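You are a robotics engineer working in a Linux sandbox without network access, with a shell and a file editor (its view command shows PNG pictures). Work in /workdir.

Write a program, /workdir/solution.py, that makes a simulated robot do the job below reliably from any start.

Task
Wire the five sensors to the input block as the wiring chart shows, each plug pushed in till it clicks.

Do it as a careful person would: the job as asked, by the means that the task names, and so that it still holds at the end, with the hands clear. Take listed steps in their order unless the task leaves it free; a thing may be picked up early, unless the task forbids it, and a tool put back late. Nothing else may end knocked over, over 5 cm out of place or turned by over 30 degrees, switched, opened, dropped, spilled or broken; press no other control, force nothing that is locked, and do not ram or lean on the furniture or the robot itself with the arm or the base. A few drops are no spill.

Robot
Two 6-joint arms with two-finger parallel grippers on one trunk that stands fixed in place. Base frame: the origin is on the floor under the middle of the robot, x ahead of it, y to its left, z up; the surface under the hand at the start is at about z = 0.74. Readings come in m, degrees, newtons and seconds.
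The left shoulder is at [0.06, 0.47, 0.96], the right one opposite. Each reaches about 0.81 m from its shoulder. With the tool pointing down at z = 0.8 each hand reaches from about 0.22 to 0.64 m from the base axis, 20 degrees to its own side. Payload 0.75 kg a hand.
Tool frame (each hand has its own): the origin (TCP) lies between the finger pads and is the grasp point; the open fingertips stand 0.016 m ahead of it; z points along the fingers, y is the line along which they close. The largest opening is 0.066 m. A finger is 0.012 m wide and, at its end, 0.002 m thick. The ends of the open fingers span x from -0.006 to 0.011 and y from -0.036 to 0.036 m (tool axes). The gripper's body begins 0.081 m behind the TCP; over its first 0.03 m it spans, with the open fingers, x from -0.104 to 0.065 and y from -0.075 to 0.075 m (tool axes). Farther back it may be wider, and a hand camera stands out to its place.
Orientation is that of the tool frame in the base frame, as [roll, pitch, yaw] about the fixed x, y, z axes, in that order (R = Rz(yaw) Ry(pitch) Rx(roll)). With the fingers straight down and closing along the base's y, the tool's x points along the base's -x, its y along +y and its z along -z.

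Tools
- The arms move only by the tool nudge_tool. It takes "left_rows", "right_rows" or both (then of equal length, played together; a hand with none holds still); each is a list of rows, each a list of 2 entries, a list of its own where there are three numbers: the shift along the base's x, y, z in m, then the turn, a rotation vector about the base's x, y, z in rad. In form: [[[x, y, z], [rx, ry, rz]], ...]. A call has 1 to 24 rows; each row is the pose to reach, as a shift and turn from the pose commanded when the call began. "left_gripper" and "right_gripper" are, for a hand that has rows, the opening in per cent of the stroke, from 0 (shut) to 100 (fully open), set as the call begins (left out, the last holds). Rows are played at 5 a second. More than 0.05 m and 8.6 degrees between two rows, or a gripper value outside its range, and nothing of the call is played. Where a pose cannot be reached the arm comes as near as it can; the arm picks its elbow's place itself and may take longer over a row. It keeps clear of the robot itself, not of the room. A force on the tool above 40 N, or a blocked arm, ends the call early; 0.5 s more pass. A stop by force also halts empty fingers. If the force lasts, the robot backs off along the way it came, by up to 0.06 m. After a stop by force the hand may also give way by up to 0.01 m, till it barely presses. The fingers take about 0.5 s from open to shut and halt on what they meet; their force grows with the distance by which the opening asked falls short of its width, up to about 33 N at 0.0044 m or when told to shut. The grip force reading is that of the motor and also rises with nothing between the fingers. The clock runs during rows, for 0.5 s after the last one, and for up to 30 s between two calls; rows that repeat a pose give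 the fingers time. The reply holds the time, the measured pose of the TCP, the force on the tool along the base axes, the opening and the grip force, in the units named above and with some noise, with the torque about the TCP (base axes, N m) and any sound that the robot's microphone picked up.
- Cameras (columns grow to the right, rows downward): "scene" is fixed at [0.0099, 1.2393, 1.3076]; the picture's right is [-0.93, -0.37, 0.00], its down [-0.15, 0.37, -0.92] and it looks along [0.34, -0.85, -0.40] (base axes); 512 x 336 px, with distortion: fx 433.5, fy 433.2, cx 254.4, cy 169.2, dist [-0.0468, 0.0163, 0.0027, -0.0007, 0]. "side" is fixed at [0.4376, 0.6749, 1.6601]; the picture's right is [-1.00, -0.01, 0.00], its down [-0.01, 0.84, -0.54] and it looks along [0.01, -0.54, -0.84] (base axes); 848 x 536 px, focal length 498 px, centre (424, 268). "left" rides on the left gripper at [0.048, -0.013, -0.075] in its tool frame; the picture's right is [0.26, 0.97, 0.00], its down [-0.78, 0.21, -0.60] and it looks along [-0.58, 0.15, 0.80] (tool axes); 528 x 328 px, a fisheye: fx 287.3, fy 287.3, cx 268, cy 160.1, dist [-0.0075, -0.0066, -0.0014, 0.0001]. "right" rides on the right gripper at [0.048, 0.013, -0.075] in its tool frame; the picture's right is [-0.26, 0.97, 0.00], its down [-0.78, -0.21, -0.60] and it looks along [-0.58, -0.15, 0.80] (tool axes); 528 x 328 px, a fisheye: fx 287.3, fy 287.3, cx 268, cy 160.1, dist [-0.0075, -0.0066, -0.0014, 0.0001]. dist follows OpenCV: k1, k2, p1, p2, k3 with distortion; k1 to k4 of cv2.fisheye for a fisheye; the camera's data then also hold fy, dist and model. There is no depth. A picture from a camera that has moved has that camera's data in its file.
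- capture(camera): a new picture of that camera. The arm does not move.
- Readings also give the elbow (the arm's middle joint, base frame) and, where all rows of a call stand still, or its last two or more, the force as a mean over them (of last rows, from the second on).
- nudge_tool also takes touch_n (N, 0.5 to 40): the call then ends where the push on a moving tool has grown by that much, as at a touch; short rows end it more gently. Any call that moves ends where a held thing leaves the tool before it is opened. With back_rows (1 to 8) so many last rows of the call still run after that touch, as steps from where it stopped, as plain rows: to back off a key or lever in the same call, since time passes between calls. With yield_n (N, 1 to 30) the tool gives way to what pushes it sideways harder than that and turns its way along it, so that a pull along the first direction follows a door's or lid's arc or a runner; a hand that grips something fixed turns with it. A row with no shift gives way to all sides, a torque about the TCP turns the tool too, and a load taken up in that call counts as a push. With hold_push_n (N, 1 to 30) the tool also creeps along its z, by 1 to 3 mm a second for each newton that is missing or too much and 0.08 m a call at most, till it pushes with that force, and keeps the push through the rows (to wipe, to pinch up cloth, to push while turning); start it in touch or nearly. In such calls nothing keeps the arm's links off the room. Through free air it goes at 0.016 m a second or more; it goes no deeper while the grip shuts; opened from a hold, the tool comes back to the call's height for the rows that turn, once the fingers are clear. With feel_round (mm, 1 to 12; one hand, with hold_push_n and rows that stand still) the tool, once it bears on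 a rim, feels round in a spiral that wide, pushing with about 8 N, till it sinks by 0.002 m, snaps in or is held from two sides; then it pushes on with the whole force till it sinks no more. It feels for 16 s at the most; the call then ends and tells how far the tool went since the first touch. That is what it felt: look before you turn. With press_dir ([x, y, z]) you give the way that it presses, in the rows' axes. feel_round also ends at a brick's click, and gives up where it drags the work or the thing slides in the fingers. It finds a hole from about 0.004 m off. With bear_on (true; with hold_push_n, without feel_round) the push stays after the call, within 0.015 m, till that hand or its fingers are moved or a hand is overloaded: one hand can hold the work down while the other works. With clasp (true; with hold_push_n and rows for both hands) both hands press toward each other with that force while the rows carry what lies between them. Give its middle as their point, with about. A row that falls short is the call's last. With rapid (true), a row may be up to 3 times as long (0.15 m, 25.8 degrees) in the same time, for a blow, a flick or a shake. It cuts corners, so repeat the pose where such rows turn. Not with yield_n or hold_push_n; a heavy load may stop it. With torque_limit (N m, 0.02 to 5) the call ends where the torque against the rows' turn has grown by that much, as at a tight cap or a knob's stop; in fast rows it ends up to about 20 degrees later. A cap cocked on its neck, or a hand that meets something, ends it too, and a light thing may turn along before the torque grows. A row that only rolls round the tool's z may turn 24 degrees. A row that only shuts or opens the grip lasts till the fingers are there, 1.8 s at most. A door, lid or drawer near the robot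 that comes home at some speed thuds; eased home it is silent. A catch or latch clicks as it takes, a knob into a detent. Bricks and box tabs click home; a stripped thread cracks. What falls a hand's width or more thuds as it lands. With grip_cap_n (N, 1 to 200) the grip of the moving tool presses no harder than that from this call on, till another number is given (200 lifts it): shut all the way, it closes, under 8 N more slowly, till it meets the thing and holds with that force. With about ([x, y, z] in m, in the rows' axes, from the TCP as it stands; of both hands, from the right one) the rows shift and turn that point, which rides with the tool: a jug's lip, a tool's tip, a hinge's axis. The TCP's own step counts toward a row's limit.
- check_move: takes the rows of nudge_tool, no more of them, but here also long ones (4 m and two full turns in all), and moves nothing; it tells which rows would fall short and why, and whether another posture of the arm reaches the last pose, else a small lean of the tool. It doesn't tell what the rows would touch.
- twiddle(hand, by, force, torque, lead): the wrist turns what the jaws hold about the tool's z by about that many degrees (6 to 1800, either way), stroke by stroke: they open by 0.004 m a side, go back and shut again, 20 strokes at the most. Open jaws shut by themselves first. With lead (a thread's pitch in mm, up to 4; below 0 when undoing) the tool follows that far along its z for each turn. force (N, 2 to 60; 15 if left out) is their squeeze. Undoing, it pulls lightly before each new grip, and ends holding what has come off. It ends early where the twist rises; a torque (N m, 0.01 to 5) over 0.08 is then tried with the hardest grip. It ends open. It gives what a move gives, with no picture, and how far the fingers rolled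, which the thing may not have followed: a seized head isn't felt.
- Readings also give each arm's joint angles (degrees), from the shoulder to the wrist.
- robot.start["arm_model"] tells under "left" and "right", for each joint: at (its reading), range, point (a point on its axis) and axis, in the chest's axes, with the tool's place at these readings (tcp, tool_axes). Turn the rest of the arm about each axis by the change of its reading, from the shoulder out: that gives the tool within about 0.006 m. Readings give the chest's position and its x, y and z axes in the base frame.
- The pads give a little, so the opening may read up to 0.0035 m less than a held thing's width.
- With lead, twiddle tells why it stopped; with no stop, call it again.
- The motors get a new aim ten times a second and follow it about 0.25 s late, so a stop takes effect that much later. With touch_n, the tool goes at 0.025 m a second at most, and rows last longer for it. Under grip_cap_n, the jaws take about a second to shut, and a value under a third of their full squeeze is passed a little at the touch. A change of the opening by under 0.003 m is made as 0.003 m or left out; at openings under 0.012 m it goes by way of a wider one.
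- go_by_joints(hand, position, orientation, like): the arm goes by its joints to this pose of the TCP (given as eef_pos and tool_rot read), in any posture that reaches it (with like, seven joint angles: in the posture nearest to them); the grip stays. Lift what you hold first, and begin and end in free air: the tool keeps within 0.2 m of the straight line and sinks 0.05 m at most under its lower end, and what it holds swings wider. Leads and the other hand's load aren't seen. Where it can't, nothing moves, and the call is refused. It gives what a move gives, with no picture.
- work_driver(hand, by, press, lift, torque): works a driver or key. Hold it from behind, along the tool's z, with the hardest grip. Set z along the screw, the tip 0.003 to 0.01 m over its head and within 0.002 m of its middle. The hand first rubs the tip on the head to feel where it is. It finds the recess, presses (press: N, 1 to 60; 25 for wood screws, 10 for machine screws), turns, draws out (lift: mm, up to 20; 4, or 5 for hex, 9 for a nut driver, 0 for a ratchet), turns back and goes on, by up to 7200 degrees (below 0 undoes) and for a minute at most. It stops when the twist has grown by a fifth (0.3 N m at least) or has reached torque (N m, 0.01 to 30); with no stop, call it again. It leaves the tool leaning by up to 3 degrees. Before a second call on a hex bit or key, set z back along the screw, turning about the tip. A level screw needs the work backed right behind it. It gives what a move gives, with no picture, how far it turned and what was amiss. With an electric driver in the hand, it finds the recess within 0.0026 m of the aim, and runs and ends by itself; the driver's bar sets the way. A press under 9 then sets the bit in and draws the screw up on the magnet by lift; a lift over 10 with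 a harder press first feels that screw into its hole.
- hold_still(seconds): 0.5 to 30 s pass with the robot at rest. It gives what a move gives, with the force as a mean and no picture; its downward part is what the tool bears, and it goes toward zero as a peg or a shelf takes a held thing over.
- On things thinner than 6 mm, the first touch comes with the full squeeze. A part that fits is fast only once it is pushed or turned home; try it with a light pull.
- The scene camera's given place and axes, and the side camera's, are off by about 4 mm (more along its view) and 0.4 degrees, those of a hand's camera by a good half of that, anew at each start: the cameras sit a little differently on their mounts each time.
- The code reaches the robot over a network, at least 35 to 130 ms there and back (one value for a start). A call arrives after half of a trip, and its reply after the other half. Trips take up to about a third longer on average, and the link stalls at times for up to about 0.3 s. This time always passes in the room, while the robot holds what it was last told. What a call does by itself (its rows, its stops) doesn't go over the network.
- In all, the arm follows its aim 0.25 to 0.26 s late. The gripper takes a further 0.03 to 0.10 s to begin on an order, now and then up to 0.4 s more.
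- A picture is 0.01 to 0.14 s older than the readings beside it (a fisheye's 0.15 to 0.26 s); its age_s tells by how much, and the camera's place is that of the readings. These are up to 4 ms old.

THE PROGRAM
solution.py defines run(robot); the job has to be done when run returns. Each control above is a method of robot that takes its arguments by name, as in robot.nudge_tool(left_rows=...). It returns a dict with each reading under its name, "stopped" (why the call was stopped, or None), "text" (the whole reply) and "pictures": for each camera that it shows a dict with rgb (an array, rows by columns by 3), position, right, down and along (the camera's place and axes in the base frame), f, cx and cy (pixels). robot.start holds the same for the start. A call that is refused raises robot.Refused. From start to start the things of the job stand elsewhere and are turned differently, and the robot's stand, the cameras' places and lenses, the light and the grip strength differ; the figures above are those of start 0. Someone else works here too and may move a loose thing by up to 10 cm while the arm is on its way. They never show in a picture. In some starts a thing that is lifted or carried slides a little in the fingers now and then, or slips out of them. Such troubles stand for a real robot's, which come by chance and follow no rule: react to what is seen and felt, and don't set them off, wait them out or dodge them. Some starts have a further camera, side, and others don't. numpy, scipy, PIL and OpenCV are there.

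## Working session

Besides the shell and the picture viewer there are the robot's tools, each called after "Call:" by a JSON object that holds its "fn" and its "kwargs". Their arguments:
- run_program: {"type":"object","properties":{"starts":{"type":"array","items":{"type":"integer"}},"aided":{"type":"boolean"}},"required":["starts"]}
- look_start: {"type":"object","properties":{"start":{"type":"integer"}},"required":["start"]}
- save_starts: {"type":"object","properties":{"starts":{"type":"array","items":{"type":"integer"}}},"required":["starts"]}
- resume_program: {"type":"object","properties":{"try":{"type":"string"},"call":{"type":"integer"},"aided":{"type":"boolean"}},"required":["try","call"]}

Start 0 reads:
time: 0.0
left_eef_pos: [0.3475, 0.2324, 1.071]
left_tool_rot: [179.5, -0.6, 179.9]
left_ft_force: [-0.2, -0.5, 0.0]
left_moment: [-0.03, -0.03, 0.0]
left_finger_gap: 0.066
left_grip_force: 0.0
left_joint angles: [39.6, 3.2, 0.0, 84.0, 0.0, 93.6, 39.4]
left_elbow: [0.1189, 0.421, 1.2558]
right_eef_pos: [0.3444, -0.0752, 1.0181]
right_tool_rot: [-179.3, -0.6, -179.6]
right_ft_force: [-0.2, 0.2, -0.6]
right_moment: [-0.02, 0.04, 0.01]
right_finger_gap: 0.066
right_grip_force: 0.0
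right_joint angles: [54.2, 27.3, 0.0, 59.3, 0.1, 94.4, 53.8]
right_elbow: [0.1711, -0.316, 1.199]
chest position: [-0.0001, -0.0, 0.9599]
chest axes: [[1.0, 0.0004, 0.0], [-0.0004, 1.0, 0.0], [0.0, 0.0, 1.0]]
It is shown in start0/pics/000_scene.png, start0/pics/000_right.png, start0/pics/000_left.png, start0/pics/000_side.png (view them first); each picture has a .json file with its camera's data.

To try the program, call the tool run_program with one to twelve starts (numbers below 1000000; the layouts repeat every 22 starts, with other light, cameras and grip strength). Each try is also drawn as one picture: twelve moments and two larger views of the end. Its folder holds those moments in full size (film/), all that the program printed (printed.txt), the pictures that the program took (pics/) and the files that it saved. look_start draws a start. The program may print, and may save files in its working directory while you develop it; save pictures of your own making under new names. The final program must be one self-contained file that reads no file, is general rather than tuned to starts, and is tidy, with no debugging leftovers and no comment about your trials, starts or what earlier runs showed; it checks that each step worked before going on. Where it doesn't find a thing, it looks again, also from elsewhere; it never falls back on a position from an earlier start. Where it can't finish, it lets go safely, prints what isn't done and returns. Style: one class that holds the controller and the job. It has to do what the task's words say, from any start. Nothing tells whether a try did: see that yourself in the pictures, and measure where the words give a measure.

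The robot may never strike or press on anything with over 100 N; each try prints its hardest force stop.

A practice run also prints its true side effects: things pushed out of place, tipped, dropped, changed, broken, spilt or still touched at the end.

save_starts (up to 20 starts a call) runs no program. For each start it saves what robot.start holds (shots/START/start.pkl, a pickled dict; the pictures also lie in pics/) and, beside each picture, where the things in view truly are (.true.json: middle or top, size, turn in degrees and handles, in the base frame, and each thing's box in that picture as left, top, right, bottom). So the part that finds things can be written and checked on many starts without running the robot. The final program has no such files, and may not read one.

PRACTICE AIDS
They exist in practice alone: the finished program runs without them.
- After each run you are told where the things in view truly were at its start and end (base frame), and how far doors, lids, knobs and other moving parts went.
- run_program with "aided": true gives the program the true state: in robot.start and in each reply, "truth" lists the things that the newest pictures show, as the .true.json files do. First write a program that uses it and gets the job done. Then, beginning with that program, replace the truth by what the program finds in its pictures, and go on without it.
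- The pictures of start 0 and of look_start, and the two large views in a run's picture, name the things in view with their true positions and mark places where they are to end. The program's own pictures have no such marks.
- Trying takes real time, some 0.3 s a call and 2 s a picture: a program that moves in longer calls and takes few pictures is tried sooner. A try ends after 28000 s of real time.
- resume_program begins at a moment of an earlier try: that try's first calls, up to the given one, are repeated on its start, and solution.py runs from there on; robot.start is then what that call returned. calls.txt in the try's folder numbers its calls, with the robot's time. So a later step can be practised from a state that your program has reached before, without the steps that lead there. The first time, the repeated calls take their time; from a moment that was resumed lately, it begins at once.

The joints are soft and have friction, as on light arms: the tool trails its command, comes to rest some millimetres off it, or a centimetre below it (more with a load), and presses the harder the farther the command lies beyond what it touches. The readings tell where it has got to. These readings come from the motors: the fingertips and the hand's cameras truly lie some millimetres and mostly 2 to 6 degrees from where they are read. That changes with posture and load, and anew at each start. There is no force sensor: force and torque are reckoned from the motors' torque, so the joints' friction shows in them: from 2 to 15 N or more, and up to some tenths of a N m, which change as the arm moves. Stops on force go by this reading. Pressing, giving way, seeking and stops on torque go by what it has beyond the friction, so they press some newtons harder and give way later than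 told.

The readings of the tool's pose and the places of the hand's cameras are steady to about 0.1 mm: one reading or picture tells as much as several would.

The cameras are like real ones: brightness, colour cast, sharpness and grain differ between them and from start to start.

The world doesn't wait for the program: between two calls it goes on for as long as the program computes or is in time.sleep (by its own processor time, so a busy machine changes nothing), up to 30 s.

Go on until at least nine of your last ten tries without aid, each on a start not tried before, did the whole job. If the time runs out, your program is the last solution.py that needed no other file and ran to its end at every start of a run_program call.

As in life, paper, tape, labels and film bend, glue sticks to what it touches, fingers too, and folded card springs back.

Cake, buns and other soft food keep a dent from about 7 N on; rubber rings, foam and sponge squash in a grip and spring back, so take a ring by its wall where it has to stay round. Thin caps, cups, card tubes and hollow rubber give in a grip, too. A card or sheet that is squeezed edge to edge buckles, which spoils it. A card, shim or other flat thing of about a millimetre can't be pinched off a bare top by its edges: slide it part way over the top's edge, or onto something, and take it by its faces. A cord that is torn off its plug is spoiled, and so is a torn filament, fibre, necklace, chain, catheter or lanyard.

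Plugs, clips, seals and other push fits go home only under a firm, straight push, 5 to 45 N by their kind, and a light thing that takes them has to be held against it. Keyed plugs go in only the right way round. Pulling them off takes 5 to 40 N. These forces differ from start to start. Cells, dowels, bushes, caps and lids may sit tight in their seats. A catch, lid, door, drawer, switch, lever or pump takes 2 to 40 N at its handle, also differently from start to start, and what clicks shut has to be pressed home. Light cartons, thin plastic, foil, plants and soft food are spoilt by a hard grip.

```bash
cd /workdir; ls -laR . | head -50; cat start0/pics/*.json; nproc; free -g; python3 -c "import cv2, scipy, numpy; print(cv2.__version__, scipy.__version__, numpy.__version__)"; pip list 2>/dev/null
```

```text
.:
total 16
drwxr-xr-x  4 agent agent 4096 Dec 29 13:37 .
drwxr-xr-x 22 root  root  4096 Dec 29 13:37 ..
drwxr-xr-x  2 agent agent 4096 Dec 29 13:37 pics
drwxr-xr-x  3 agent agent 4096 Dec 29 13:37 start0

./pics:
total 8
drwxr-xr-x 2 agent agent 4096 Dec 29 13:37 .
drwxr-xr-x 4 agent agent 4096 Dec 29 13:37 ..

./start0:
total 12
drwxr-xr-x 3 agent agent 4096 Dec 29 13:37 .
drwxr-xr-x 4 agent agent 4096 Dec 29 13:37 ..
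drwxr-xr-x 2 agent agent 4096 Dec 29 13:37 pics

./start0/pics:
total 1576
drwxr-xr-x 2 agent agent   4096 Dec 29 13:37 .
drwxr-xr-x 3 agent agent   4096 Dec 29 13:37 ..
-rw-r--r-- 1 agent agent    273 Jan  1  1970 000_left.json
-rw-r--r-- 1 agent agent 262121 Jan  1  1970 000_left.png
-rw-r--r-- 1 agent agent    275 Jan  1  1970 000_right.json
-rw-r--r-- 1 agent agent 287735 Jan  1  1970 000_right.png
-rw-r--r-- 1 agent agent    277 Jan  1  1970 000_scene.json
-rw-r--r-- 1 agent agent 277508 Jan  1  1970 000_scene.png
-rw-r--r-- 1 agent agent    198 Jan  1  1970 000_side.json
-rw-r--r-- 1 agent agent 754587 Jan  1  1970 000_side.png
{"position": [0.3004, 0.2196, 1.1469], "right": [-0.2536, 0.9673, 0.0105], "down": [0.7825, 0.1987, 0.59], "along": [0.5686, 0.1579, -0.8073], "f": 287.3, "cx": 268.0, "cy": 160.1, "fy": 287.3, "dist": [-0.0075, -0.0066, -0.0014, 0.0001], "model": "fisheye", "age_s": 0.25}{"position": [0.2972, -0.0623, 1.0929], "right": [0.2499, 0.9682, -0.015], "down": [0.783, -0.1929, 0.5914], "along": [0.5697, -0.1595, -0.8062], "f": 287.3, "cx": 268.0, "cy": 160.1, "fy": 287.3, "dist": [-0.0075, -0.0066, -0.0014, 0.0001], "model": "fisheye", "age_s": 0.2}{"position": [0.0099, 1.2393, 1.3076], "right": [-0.9284, -0.3716, 0.0], "down": [-0.1493, 0.373, -0.9157], "along": [0.3403, -0.8501, -0.4018], "f": 433.5, "cx": 254.4, "cy": 169.2, "fy": 433.2, "dist": [-0.0468, 0.0163, 0.0027, -0.0007, 0], "model": "radial", "age_s": 0.095}{"position": [0.4376, 0.6749, 1.6601], "right": [-0.9999, -0.0112, 0.0], "down": [-0.0095, 0.8418, -0.5397], "along": [0.0061, -0.5396, -0.8419], "f": 498.4, "cx": 424.0, "cy": 268.0, "age_s": 0.11}2
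               total        used        free      shared  buff/cache   available
Mem:               3           0           3           0           0           3
Swap:              0           0           0
4.12.0 1.16.1 2.3.5
```

View /workdir/start0/pics/000_scene.png

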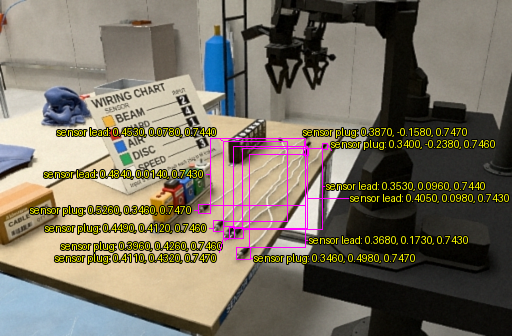

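View /workdir/start0/pics/000_right.png

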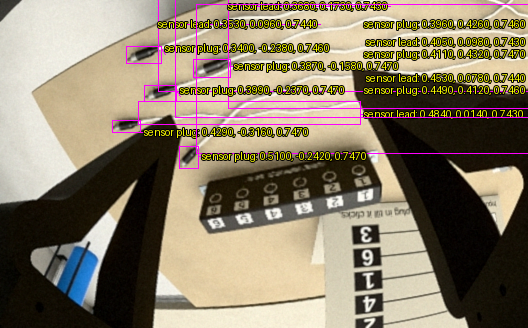

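View /workdir/start0/pics/000_left.png

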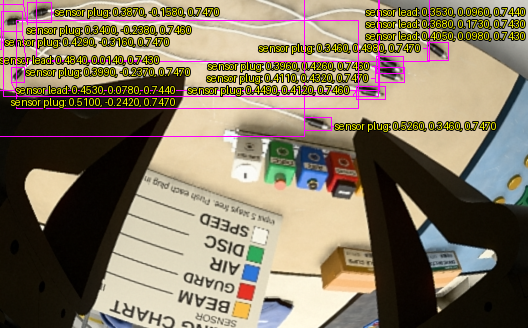

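View /workdir/start0/pics/000_side.png

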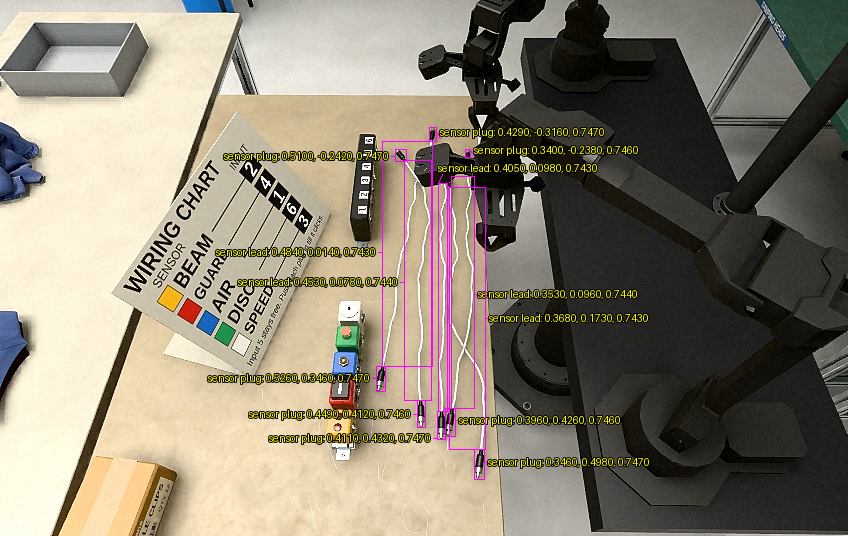

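Call:
{"fn": "save_starts", "kwargs": {"starts": [0,1,2,3,4,5,6,7,8,9,10,11,12,13,14,15,16,17,18,19]}}

```text
shots/0: start.pkl, pics/000_scene.true.json, pics/000_right.true.json, pics/000_left.true.json, pics/000_side.true.json
shots/1: start.pkl, pics/000_scene.true.json, pics/000_right.true.json, pics/000_left.true.json, pics/000_side.true.json
shots/2: start.pkl, pics/000_scene.true.json, pics/000_right.true.json, pics/000_left.true.json, pics/000_side.true.json
shots/3: start.pkl, pics/000_scene.true.json, pics/000_right.true.json, pics/000_left.true.json, pics/000_side.true.json
shots/4: start.pkl, pics/000_scene.true.json, pics/000_right.true.json, pics/000_left.true.json, pics/000_side.true.json
shots/5: start.pkl, pics/000_scene.true.json, pics/000_right.true.json, pics/000_left.true.json, pics/000_side.true.json
shots/6: start.pkl, pics/000_scene.true.json, pics/000_right.true.json, pics/000_left.true.json, pics/000_side.true.json
shots/7: start.pkl, pics/000_scene.true.json, pics/000_right.true.json, pics/000_left.true.json, pics/000_side.true.json
shots/8: start.pkl, pics/000_scene.true.json, pics/000_right.true.json, pics/000_left.true.json, pics/000_side.true.json
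shots/9: start.pkl, pics/000_scene.true.json, pics/000_right.true.json, pics/000_left.true.json, pics/000_side.true.json
shots/10: start.pkl, pics/000_scene.true.json, pics/000_right.true.json, pics/000_left.true.json, pics/000_side.true.json
shots/11: start.pkl, pics/000_scene.true.json, pics/000_right.true.json, pics/000_left.true.json, pics/000_side.true.json
shots/12: start.pkl, pics/000_scene.true.json, pics/000_right.true.json, pics/000_left.true.json, pics/000_side.true.json
shots/13: start.pkl, pics/000_scene.true.json, pics/000_right.true.json, pics/000_left.true.json, pics/000_side.true.json
shots/14: start.pkl, pics/000_scene.true.json, pics/000_right.true.json, pics/000_left.true.json, pics/000_side.true.json
shots/15: start.pkl, pics/000_scene.true.json, pics/000_right.true.json, pics/000_left.true.json, pics/000_side.true.json
shots/16: start.pkl, pics/000_scene.true.json, pics/000_right.true.json, pics/000_left.true.json, pics/000_side.true.json
shots/17: start.pkl, pics/000_scene.true.json, pics/000_right.true.json, pics/000_left.true.json, pics/000_side.true.json
shots/18: start.pkl, pics/000_scene.true.json, pics/000_right.true.json, pics/000_left.true.json, pics/000_side.true.json
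shots/19: start.pkl, pics/000_scene.true.json, pics/000_right.true.json, pics/000_left.true.json, pics/000_side.true.json
```

Call:
{"fn": "save_starts", "kwargs": {"starts": [20,21,22,23,24,25,26,27,28,29,30,31,32,33,34,35,36,37,38,39]}}

```text
shots/20: start.pkl, pics/000_scene.true.json, pics/000_right.true.json, pics/000_left.true.json, pics/000_side.true.json
shots/21: start.pkl, pics/000_scene.true.json, pics/000_right.true.json, pics/000_left.true.json, pics/000_side.true.json
shots/22: start.pkl, pics/000_scene.true.json, pics/000_right.true.json, pics/000_left.true.json, pics/000_side.true.json
shots/23: start.pkl, pics/000_scene.true.json, pics/000_right.true.json, pics/000_left.true.json, pics/000_side.true.json
shots/24: start.pkl, pics/000_scene.true.json, pics/000_right.true.json, pics/000_left.true.json, pics/000_side.true.json
shots/25: start.pkl, pics/000_scene.true.json, pics/000_right.true.json, pics/000_left.true.json, pics/000_side.true.json
shots/26: start.pkl, pics/000_scene.true.json, pics/000_right.true.json, pics/000_left.true.json, pics/000_side.true.json
shots/27: start.pkl, pics/000_scene.true.json, pics/000_right.true.json, pics/000_left.true.json, pics/000_side.true.json
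shots/28: start.pkl, pics/000_scene.true.json, pics/000_right.true.json, pics/000_left.true.json, pics/000_side.true.json
shots/29: start.pkl, pics/000_scene.true.json, pics/000_right.true.json, pics/000_left.true.json, pics/000_side.true.json
shots/30: start.pkl, pics/000_scene.true.json, pics/000_right.true.json, pics/000_left.true.json, pics/000_side.true.json
shots/31: start.pkl, pics/000_scene.true.json, pics/000_right.true.json, pics/000_left.true.json, pics/000_side.true.json
shots/32: start.pkl, pics/000_scene.true.json, pics/000_right.true.json, pics/000_left.true.json, pics/000_side.true.json
shots/33: start.pkl, pics/000_scene.true.json, pics/000_right.true.json, pics/000_left.true.json, pics/000_side.true.json
shots/34: start.pkl, pics/000_scene.true.json, pics/000_right.true.json, pics/000_left.true.json, pics/000_side.true.json
shots/35: start.pkl, pics/000_scene.true.json, pics/000_right.true.json, pics/000_left.true.json, pics/000_side.true.json
shots/36: start.pkl, pics/000_scene.true.json, pics/000_right.true.json, pics/000_left.true.json, pics/000_side.true.json
shots/37: start.pkl, pics/000_scene.true.json, pics/000_right.true.json, pics/000_left.true.json, pics/000_side.true.json
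shots/38: start.pkl, pics/000_scene.true.json, pics/000_right.true.json, pics/000_left.true.json, pics/000_side.true.json
shots/39: start.pkl, pics/000_scene.true.json, pics/000_right.true.json, pics/000_left.true.json, pics/000_side.true.json
```

```bash
cd /workdir; ls -la shots/0 shots/0/pics; cat shots/0/pics/000_side.true.json; python3 -c "
import pickle
d=pickle.load(open('shots/0/start.pkl','rb'))
for k,v in d.items():
    if k=='pictures':
        for c,p in v.items(): print(c,{a:(b if a!='rgb' else b.shape) for a,b in p.items()})
    else: print(k,':',v)
"
```

```text
shots/0:
total 2868
drwxr-xr-x  3 agent agent    4096 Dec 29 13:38 .
drwxr-xr-x 42 agent agent    4096 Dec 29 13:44 ..
drwxr-xr-x  2 agent agent    4096 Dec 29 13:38 pics
-rw-r--r--  1 agent agent 2924104 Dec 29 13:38 start.pkl

shots/0/pics:
total 1572
drwxr-xr-x 2 agent agent   4096 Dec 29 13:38 .
drwxr-xr-x 3 agent agent   4096 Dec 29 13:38 ..
-rw-r--r-- 1 agent agent    273 Jan  1  1970 000_left.json
-rw-r--r-- 1 agent agent 243848 Jan  1  1970 000_left.png
-rw-r--r-- 1 agent agent   2762 Jan  1  1970 000_left.true.json
-rw-r--r-- 1 agent agent    275 Jan  1  1970 000_right.json
-rw-r--r-- 1 agent agent 278537 Jan  1  1970 000_right.png
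-rw-r--r-- 1 agent agent   2729 Jan  1  1970 000_right.true.json
-rw-r--r-- 1 agent agent    277 Jan  1  1970 000_scene.json
-rw-r--r-- 1 agent agent 270176 Jan  1  1970 000_scene.png
-rw-r--r-- 1 agent agent   2714 Jan  1  1970 000_scene.true.json
-rw-r--r-- 1 agent agent    198 Jan  1  1970 000_side.json
-rw-r--r-- 1 agent agent 767376 Jan  1  1970 000_side.png
-rw-r--r-- 1 agent agent   2743 Jan  1  1970 000_side.true.json
{"time_s": 0.0, "things": [{"name": "sensor lead", "centre": [0.353, 0.096, 0.744], "corners": [[0.341, -0.216, 0.746], [0.341, -0.216, 0.746], [0.392, 0.404, 0.746], [0.392, 0.404, 0.746]], "top_z": 0.747, "box": [451, 176, 474, 408]}, {"name": "sensor plug", "centre": [0.396, 0.426, 0.746], "size": [0.014, 0.014, 0.05], "yaw": 170.0, "tilt": 90, "foot_top_z": [0.737, 0.756], "box": [445, 408, 455, 436]}, {"name": "sensor plug", "centre": [0.34, -0.238, 0.746], "size": [0.014, 0.014, 0.05], "yaw": -2.0, "tilt": 90, "foot_top_z": [0.737, 0.756], "box": [465, 149, 470, 157]}, {"name": "sensor lead", "centre": [0.368, 0.173, 0.743], "corners": [[0.341, 0.475, 0.747], [0.385, -0.135, 0.747], [0.385, -0.135, 0.747], [0.341, 0.475, 0.747]], "top_z": 0.747, "box": [449, 187, 485, 449]}, {"name": "sensor plug", "centre": [0.346, 0.498, 0.747], "size": [0.014, 0.014, 0.05], "yaw": -11.0, "tilt": 90, "foot_top_z": [0.74, 0.754], "box": [474, 449, 484, 479]}, {"name": "sensor plug", "centre": [0.387, -0.158, 0.747], "size": [0.014, 0.014, 0.05], "yaw": -176.0, "tilt": 90, "foot_top_z": [0.74, 0.754]}, {"name": "sensor lead", "centre": [0.484, 0.014, 0.743], "corners": [[0.432, -0.293, 0.747], [0.432, -0.293, 0.747], [0.523, 0.324, 0.747], [0.523, 0.324, 0.747]], "top_z": 0.747, "box": [382, 141, 432, 366]}, {"name": "sensor plug", "centre": [0.526, 0.346, 0.747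], "size": [0.014, 0.014, 0.05], "yaw": 175.0, "tilt": 90, "foot_top_z": [0.74, 0.754], "box": [376, 366, 385, 391]}, {"name": "sensor plug", "centre": [0.429, -0.316, 0.747], "size": [0.014, 0.014, 0.05], "yaw": 172.0, "tilt": 90, "foot_top_z": [0.74, 0.754], "box": [429, 127, 436, 141]}, {"name": "sensor lead", "centre": [0.405, 0.098, 0.743], "corners": [[0.411, 0.41, 0.747], [0.399, -0.214, 0.747], [0.399, -0.214, 0.747], [0.411, 0.41, 0.747]], "top_z": 0.747, "box": [438, 183, 447, 411]}, {"name": "sensor plug", "centre": [0.411, 0.432, 0.747], "size": [0.014, 0.014, 0.05], "yaw": 178.0, "tilt": 90, "foot_top_z": [0.739, 0.755], "box": [437, 411, 445, 439]}, {"name": "sensor plug", "centre": [0.399, -0.237, 0.747], "size": [0.014, 0.014, 0.05], "yaw": -3.0, "tilt": 90, "foot_top_z": [0.74, 0.754]}, {"name": "sensor lead", "centre": [0.453, 0.078, 0.744], "corners": [[0.449, 0.389, 0.746], [0.498, -0.222, 0.747], [0.498, -0.222, 0.747], [0.449, 0.389, 0.746]], "top_z": 0.747, "box": [404, 160, 431, 400]}, {"name": "sensor plug", "centre": [0.449, 0.412, 0.746], "size": [0.014, 0.014, 0.05], "yaw": 2.0, "tilt": 90, "foot_top_z": [0.737, 0.756], "box": [417, 400, 425, 427]}, {"name": "sensor plug", "centre": [0.51, -0.242, 0.747], "size": [0.014, 0.014, 0.05], "yaw": -145.0, "tilt": 89, "foot_top_z": [0.737, 0.756], "box": [395, 149, 406, 161]}]}stopped : None
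text : time: 0.0
left_eef_pos: [0.3475, 0.2324, 1.071]
left_tool_rot: [179.5, -0.6, 179.9]
left_ft_force: [-0.2, -0.5, 0.0]
left_moment: [-0.03, -0.03, 0.0]
left_finger_gap: 0.066
left_grip_force: 0.0
left_joint angles: [39.6, 3.2, 0.0, 84.0, 0.0, 93.6, 39.4]
left_elbow: [0.1189, 0.421, 1.2558]
right_eef_pos: [0.3444, -0.0752, 1.0181]
right_tool_rot: [-179.3, -0.6, -179.6]
right_ft_force: [-0.2, 0.2, -0.6]
right_moment: [-0.02, 0.04, 0.01]
right_finger_gap: 0.066
right_grip_force: 0.0
right_joint angles: [54.2, 27.3, 0.0, 59.3, 0.1, 94.4, 53.8]
right_elbow: [0.1711, -0.316, 1.199]
chest position: [-0.0001, -0.0, 0.9599]
chest axes: [[1.0, 0.0004, 0.0], [-0.0004, 1.0, 0.0], [0.0, 0.0, 1.0]]
time : 0.0
left_eef_pos : [0.3475, 0.2324, 1.071]
left_tool_rot : [179.5, -0.6, 179.9]
left_ft_force : [-0.2, -0.5, 0.0]
left_moment : [-0.03, -0.03, 0.0]
left_finger_gap : 0.066
left_grip_force : 0.0
left_joint angles : [39.6, 3.2, 0.0, 84.0, 0.0, 93.6, 39.4]
left_elbow : [0.1189, 0.421, 1.2558]
right_eef_pos : [0.3444, -0.0752, 1.0181]
right_tool_rot : [-179.3, -0.6, -179.6]
right_ft_force : [-0.2, 0.2, -0.6]
right_moment : [-0.02, 0.04, 0.01]
right_finger_gap : 0.066
right_grip_force : 0.0
right_joint angles : [54.2, 27.3, 0.0, 59.3, 0.1, 94.4, 53.8]
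right_elbow : [0.1711, -0.316, 1.199]
chest position : [-0.0001, -0.0, 0.9599]
chest axes : [[1.0, 0.0004, 0.0], [-0.0004, 1.0, 0.0], [0.0, 0.0, 1.0]]
scene {'position': array([0.0099, 1.2393, 1.3076]), 'right': array([-0.9284, -0.3716,  0.    ]), 'down': array([-0.1493,  0.373 , -0.9157]), 'along': array([ 0.3403, -0.8501, -0.4018]), 'f': 433.5, 'cx': 254.4, 'cy': 169.2, 'fy': 433.2, 'dist': array([-0.0468,  0.0163,  0.0027, -0.0007,  0.    ]), 'model': 'radial', 'age_s': 0.095, 'rgb': (336, 512, 3)}
right {'position': array([ 0.2972, -0.0623,  1.0929]), 'right': array([ 0.2499,  0.9682, -0.015 ]), 'down': array([ 0.783 , -0.1929,  0.5914]), 'along': array([ 0.5697, -0.1595, -0.8062]), 'f': 287.3, 'cx': 268.0, 'cy': 160.1, 'fy': 287.3, 'dist': array([-0.0075, -0.0066, -0.0014,  0.0001]), 'model': 'fisheye', 'age_s': 0.2, 'rgb': (328, 528, 3)}
left {'position': array([0.3004, 0.2196, 1.1469]), 'right': array([-0.2536,  0.9673,  0.0105]), 'down': array([0.7825, 0.1987, 0.59  ]), 'along': array([ 0.5686,  0.1579, -0.8073]), 'f': 287.3, 'cx': 268.0, 'cy': 160.1, 'fy': 287.3, 'dist': array([-0.0075, -0.0066, -0.0014,  0.0001]), 'model': 'fisheye', 'age_s': 0.25, 'rgb': (328, 528, 3)}
side {'position': array([0.4376, 0.6749, 1.6601]), 'right': array([-0.9999, -0.0112,  0.    ]), 'down': array([-0.0095,  0.8418, -0.5397]), 'along': array([ 0.0061, -0.5396, -0.8419]), 'f': 498.4, 'cx': 424.0, 'cy': 268.0, 'age_s': 0.11, 'rgb': (536, 848, 3)}
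arm_model : {'left': {'at': [39.58, 3.21, 0.0, 84.0, 0.02, 93.58, 39.42], 'range': [[-175.0, 175.0], [-104.0, 70.0], [0.0, 0.0], [2.0, 178.0], [-175.0, 175.0], [-105.0, 126.0], [-175.0, 175.0]], 'point': [[0.06, 0.47, -0.048], [0.06, 0.47, 0.0], [0.06, 0.47, 0.0], [0.1188, 0.4214, 0.2962], [0.2728, 0.2941, 0.3059], [0.3497, 0.2305, 0.3108], [0.3486, 0.2314, 0.206]], 'axis': [[0.0, 0.0, -1.0], [0.6372, 0.7707, 0.0], [0.0, 0.0, 0.0], [0.6372, 0.7707, 0.0], [-0.7698, 0.6364, -0.0486], [0.6372, 0.7707, -0.0003], [0.0109, -0.0086, 0.9999]], 'slides': [False, False, False, False, False, False, False], 'tcp': [0.3476, 0.2322, 0.111], 'tool_axes': [[-0.9999, 0.002, 0.0101], [0.0021, 1.0, 0.0086], [-0.0101, 0.0086, -0.9999]]}, 'right': {'at': [54.21, 27.25, 0.0, 59.28, 0.07, 94.4, 53.81], 'range': [[-175.0, 175.0], [-104.0, 70.0], [0.0, 0.0], [2.0, 178.0], [-175.0, 175.0], [-105.0, 126.0], [-175.0, 175.0]], 'point': [[0.06, -0.47, -0.0481], [0.06, -0.47, 0.0], [0.06, -0.47, 0.0], [0.1713, -0.3156, 0.2394], [0.2881, -0.1537, 0.2515], [0.3464, -0.0727, 0.2576], [0.3453, -0.074, 0.1529]], 'axis': [[0.0, 0.0, 1.0], [-0.8112, 0.5848, 0.0], [0.0, 0.0, 0.0], [-0.8112, 0.5848, 0.0], [0.5838, 0.8097, 0.0605], [-0.8112, 0.5848, 0.0012], [-0.0104, -0.0124, -0.9999]], 'slides': [False, False, False, False, False, False, False], 'tcp': [0.3444, -0.0752, 0.0579], 'tool_axes': [[-0.9999, -0.0062, 0.0097], [-0.0063, 0.9999, -0.0124], [-0.0096, -0.0124, -0.9999]]}}
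```

View /workdir/shots/0/pics/000_side.png

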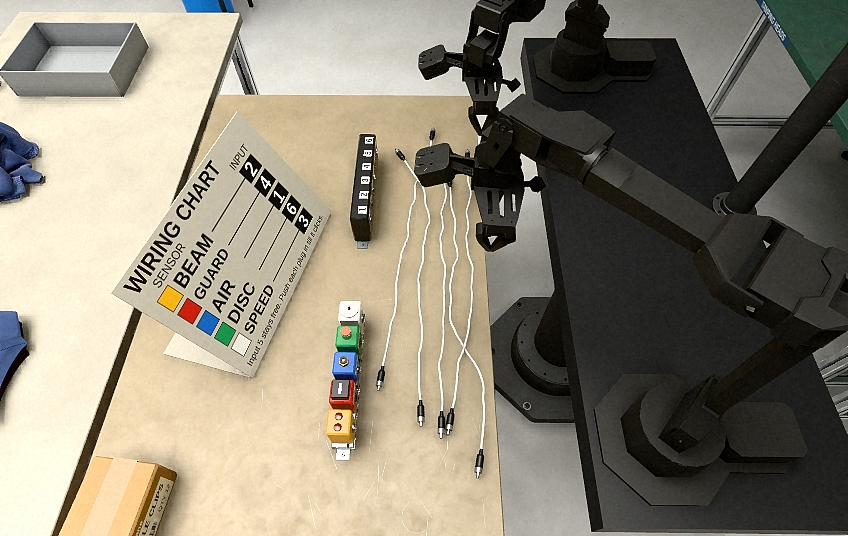

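```bash
cd /workdir; mkdir -p v; cat > mont.py <<'E'
import sys, cv2, numpy as np
def mont(files, cols, out, scale=1.0, labels=None):
    ims=[]
    for i,f in enumerate(files):
        im=cv2.imread(f) if isinstance(f,str) else f
        if im is None: im=np.zeros((10,10,3),np.uint8)
        if scale!=1: im=cv2.resize(im,None,fx=scale,fy=scale,interpolation=cv2.INTER_AREA if scale<1 else cv2.INTER_CUBIC)
        im=im.copy()
        if labels: cv2.putText(im,str(labels[i]),(4,18),0,0.6,(0,255,255),2)
        ims.append(im)
    h=max(i.shape[0] for i in ims); w=max(i.shape[1] for i in ims)
    rows=(len(ims)+cols-1)//cols
    M=np.zeros((rows*h,cols*w,3),np.uint8)
    for k,im in enumerate(ims):
        M[k//cols*h:k//cols*h+im.shape[0],k%cols*w:k%cols*w+im.shape[1]]=im
    cv2.imwrite(out,M)
E
python3 -c "
from mont import *
mont([f'shots/{i}/pics/000_side.png' for i in range(1,13)],3,'v/a.png',0.75,list(range(1,13)))
mont([f'shots/{i}/pics/000_side.png' for i in range(13,25)],3,'v/b.png',0.75,list(range(13,25)))
"
```

```text
(no output)
```

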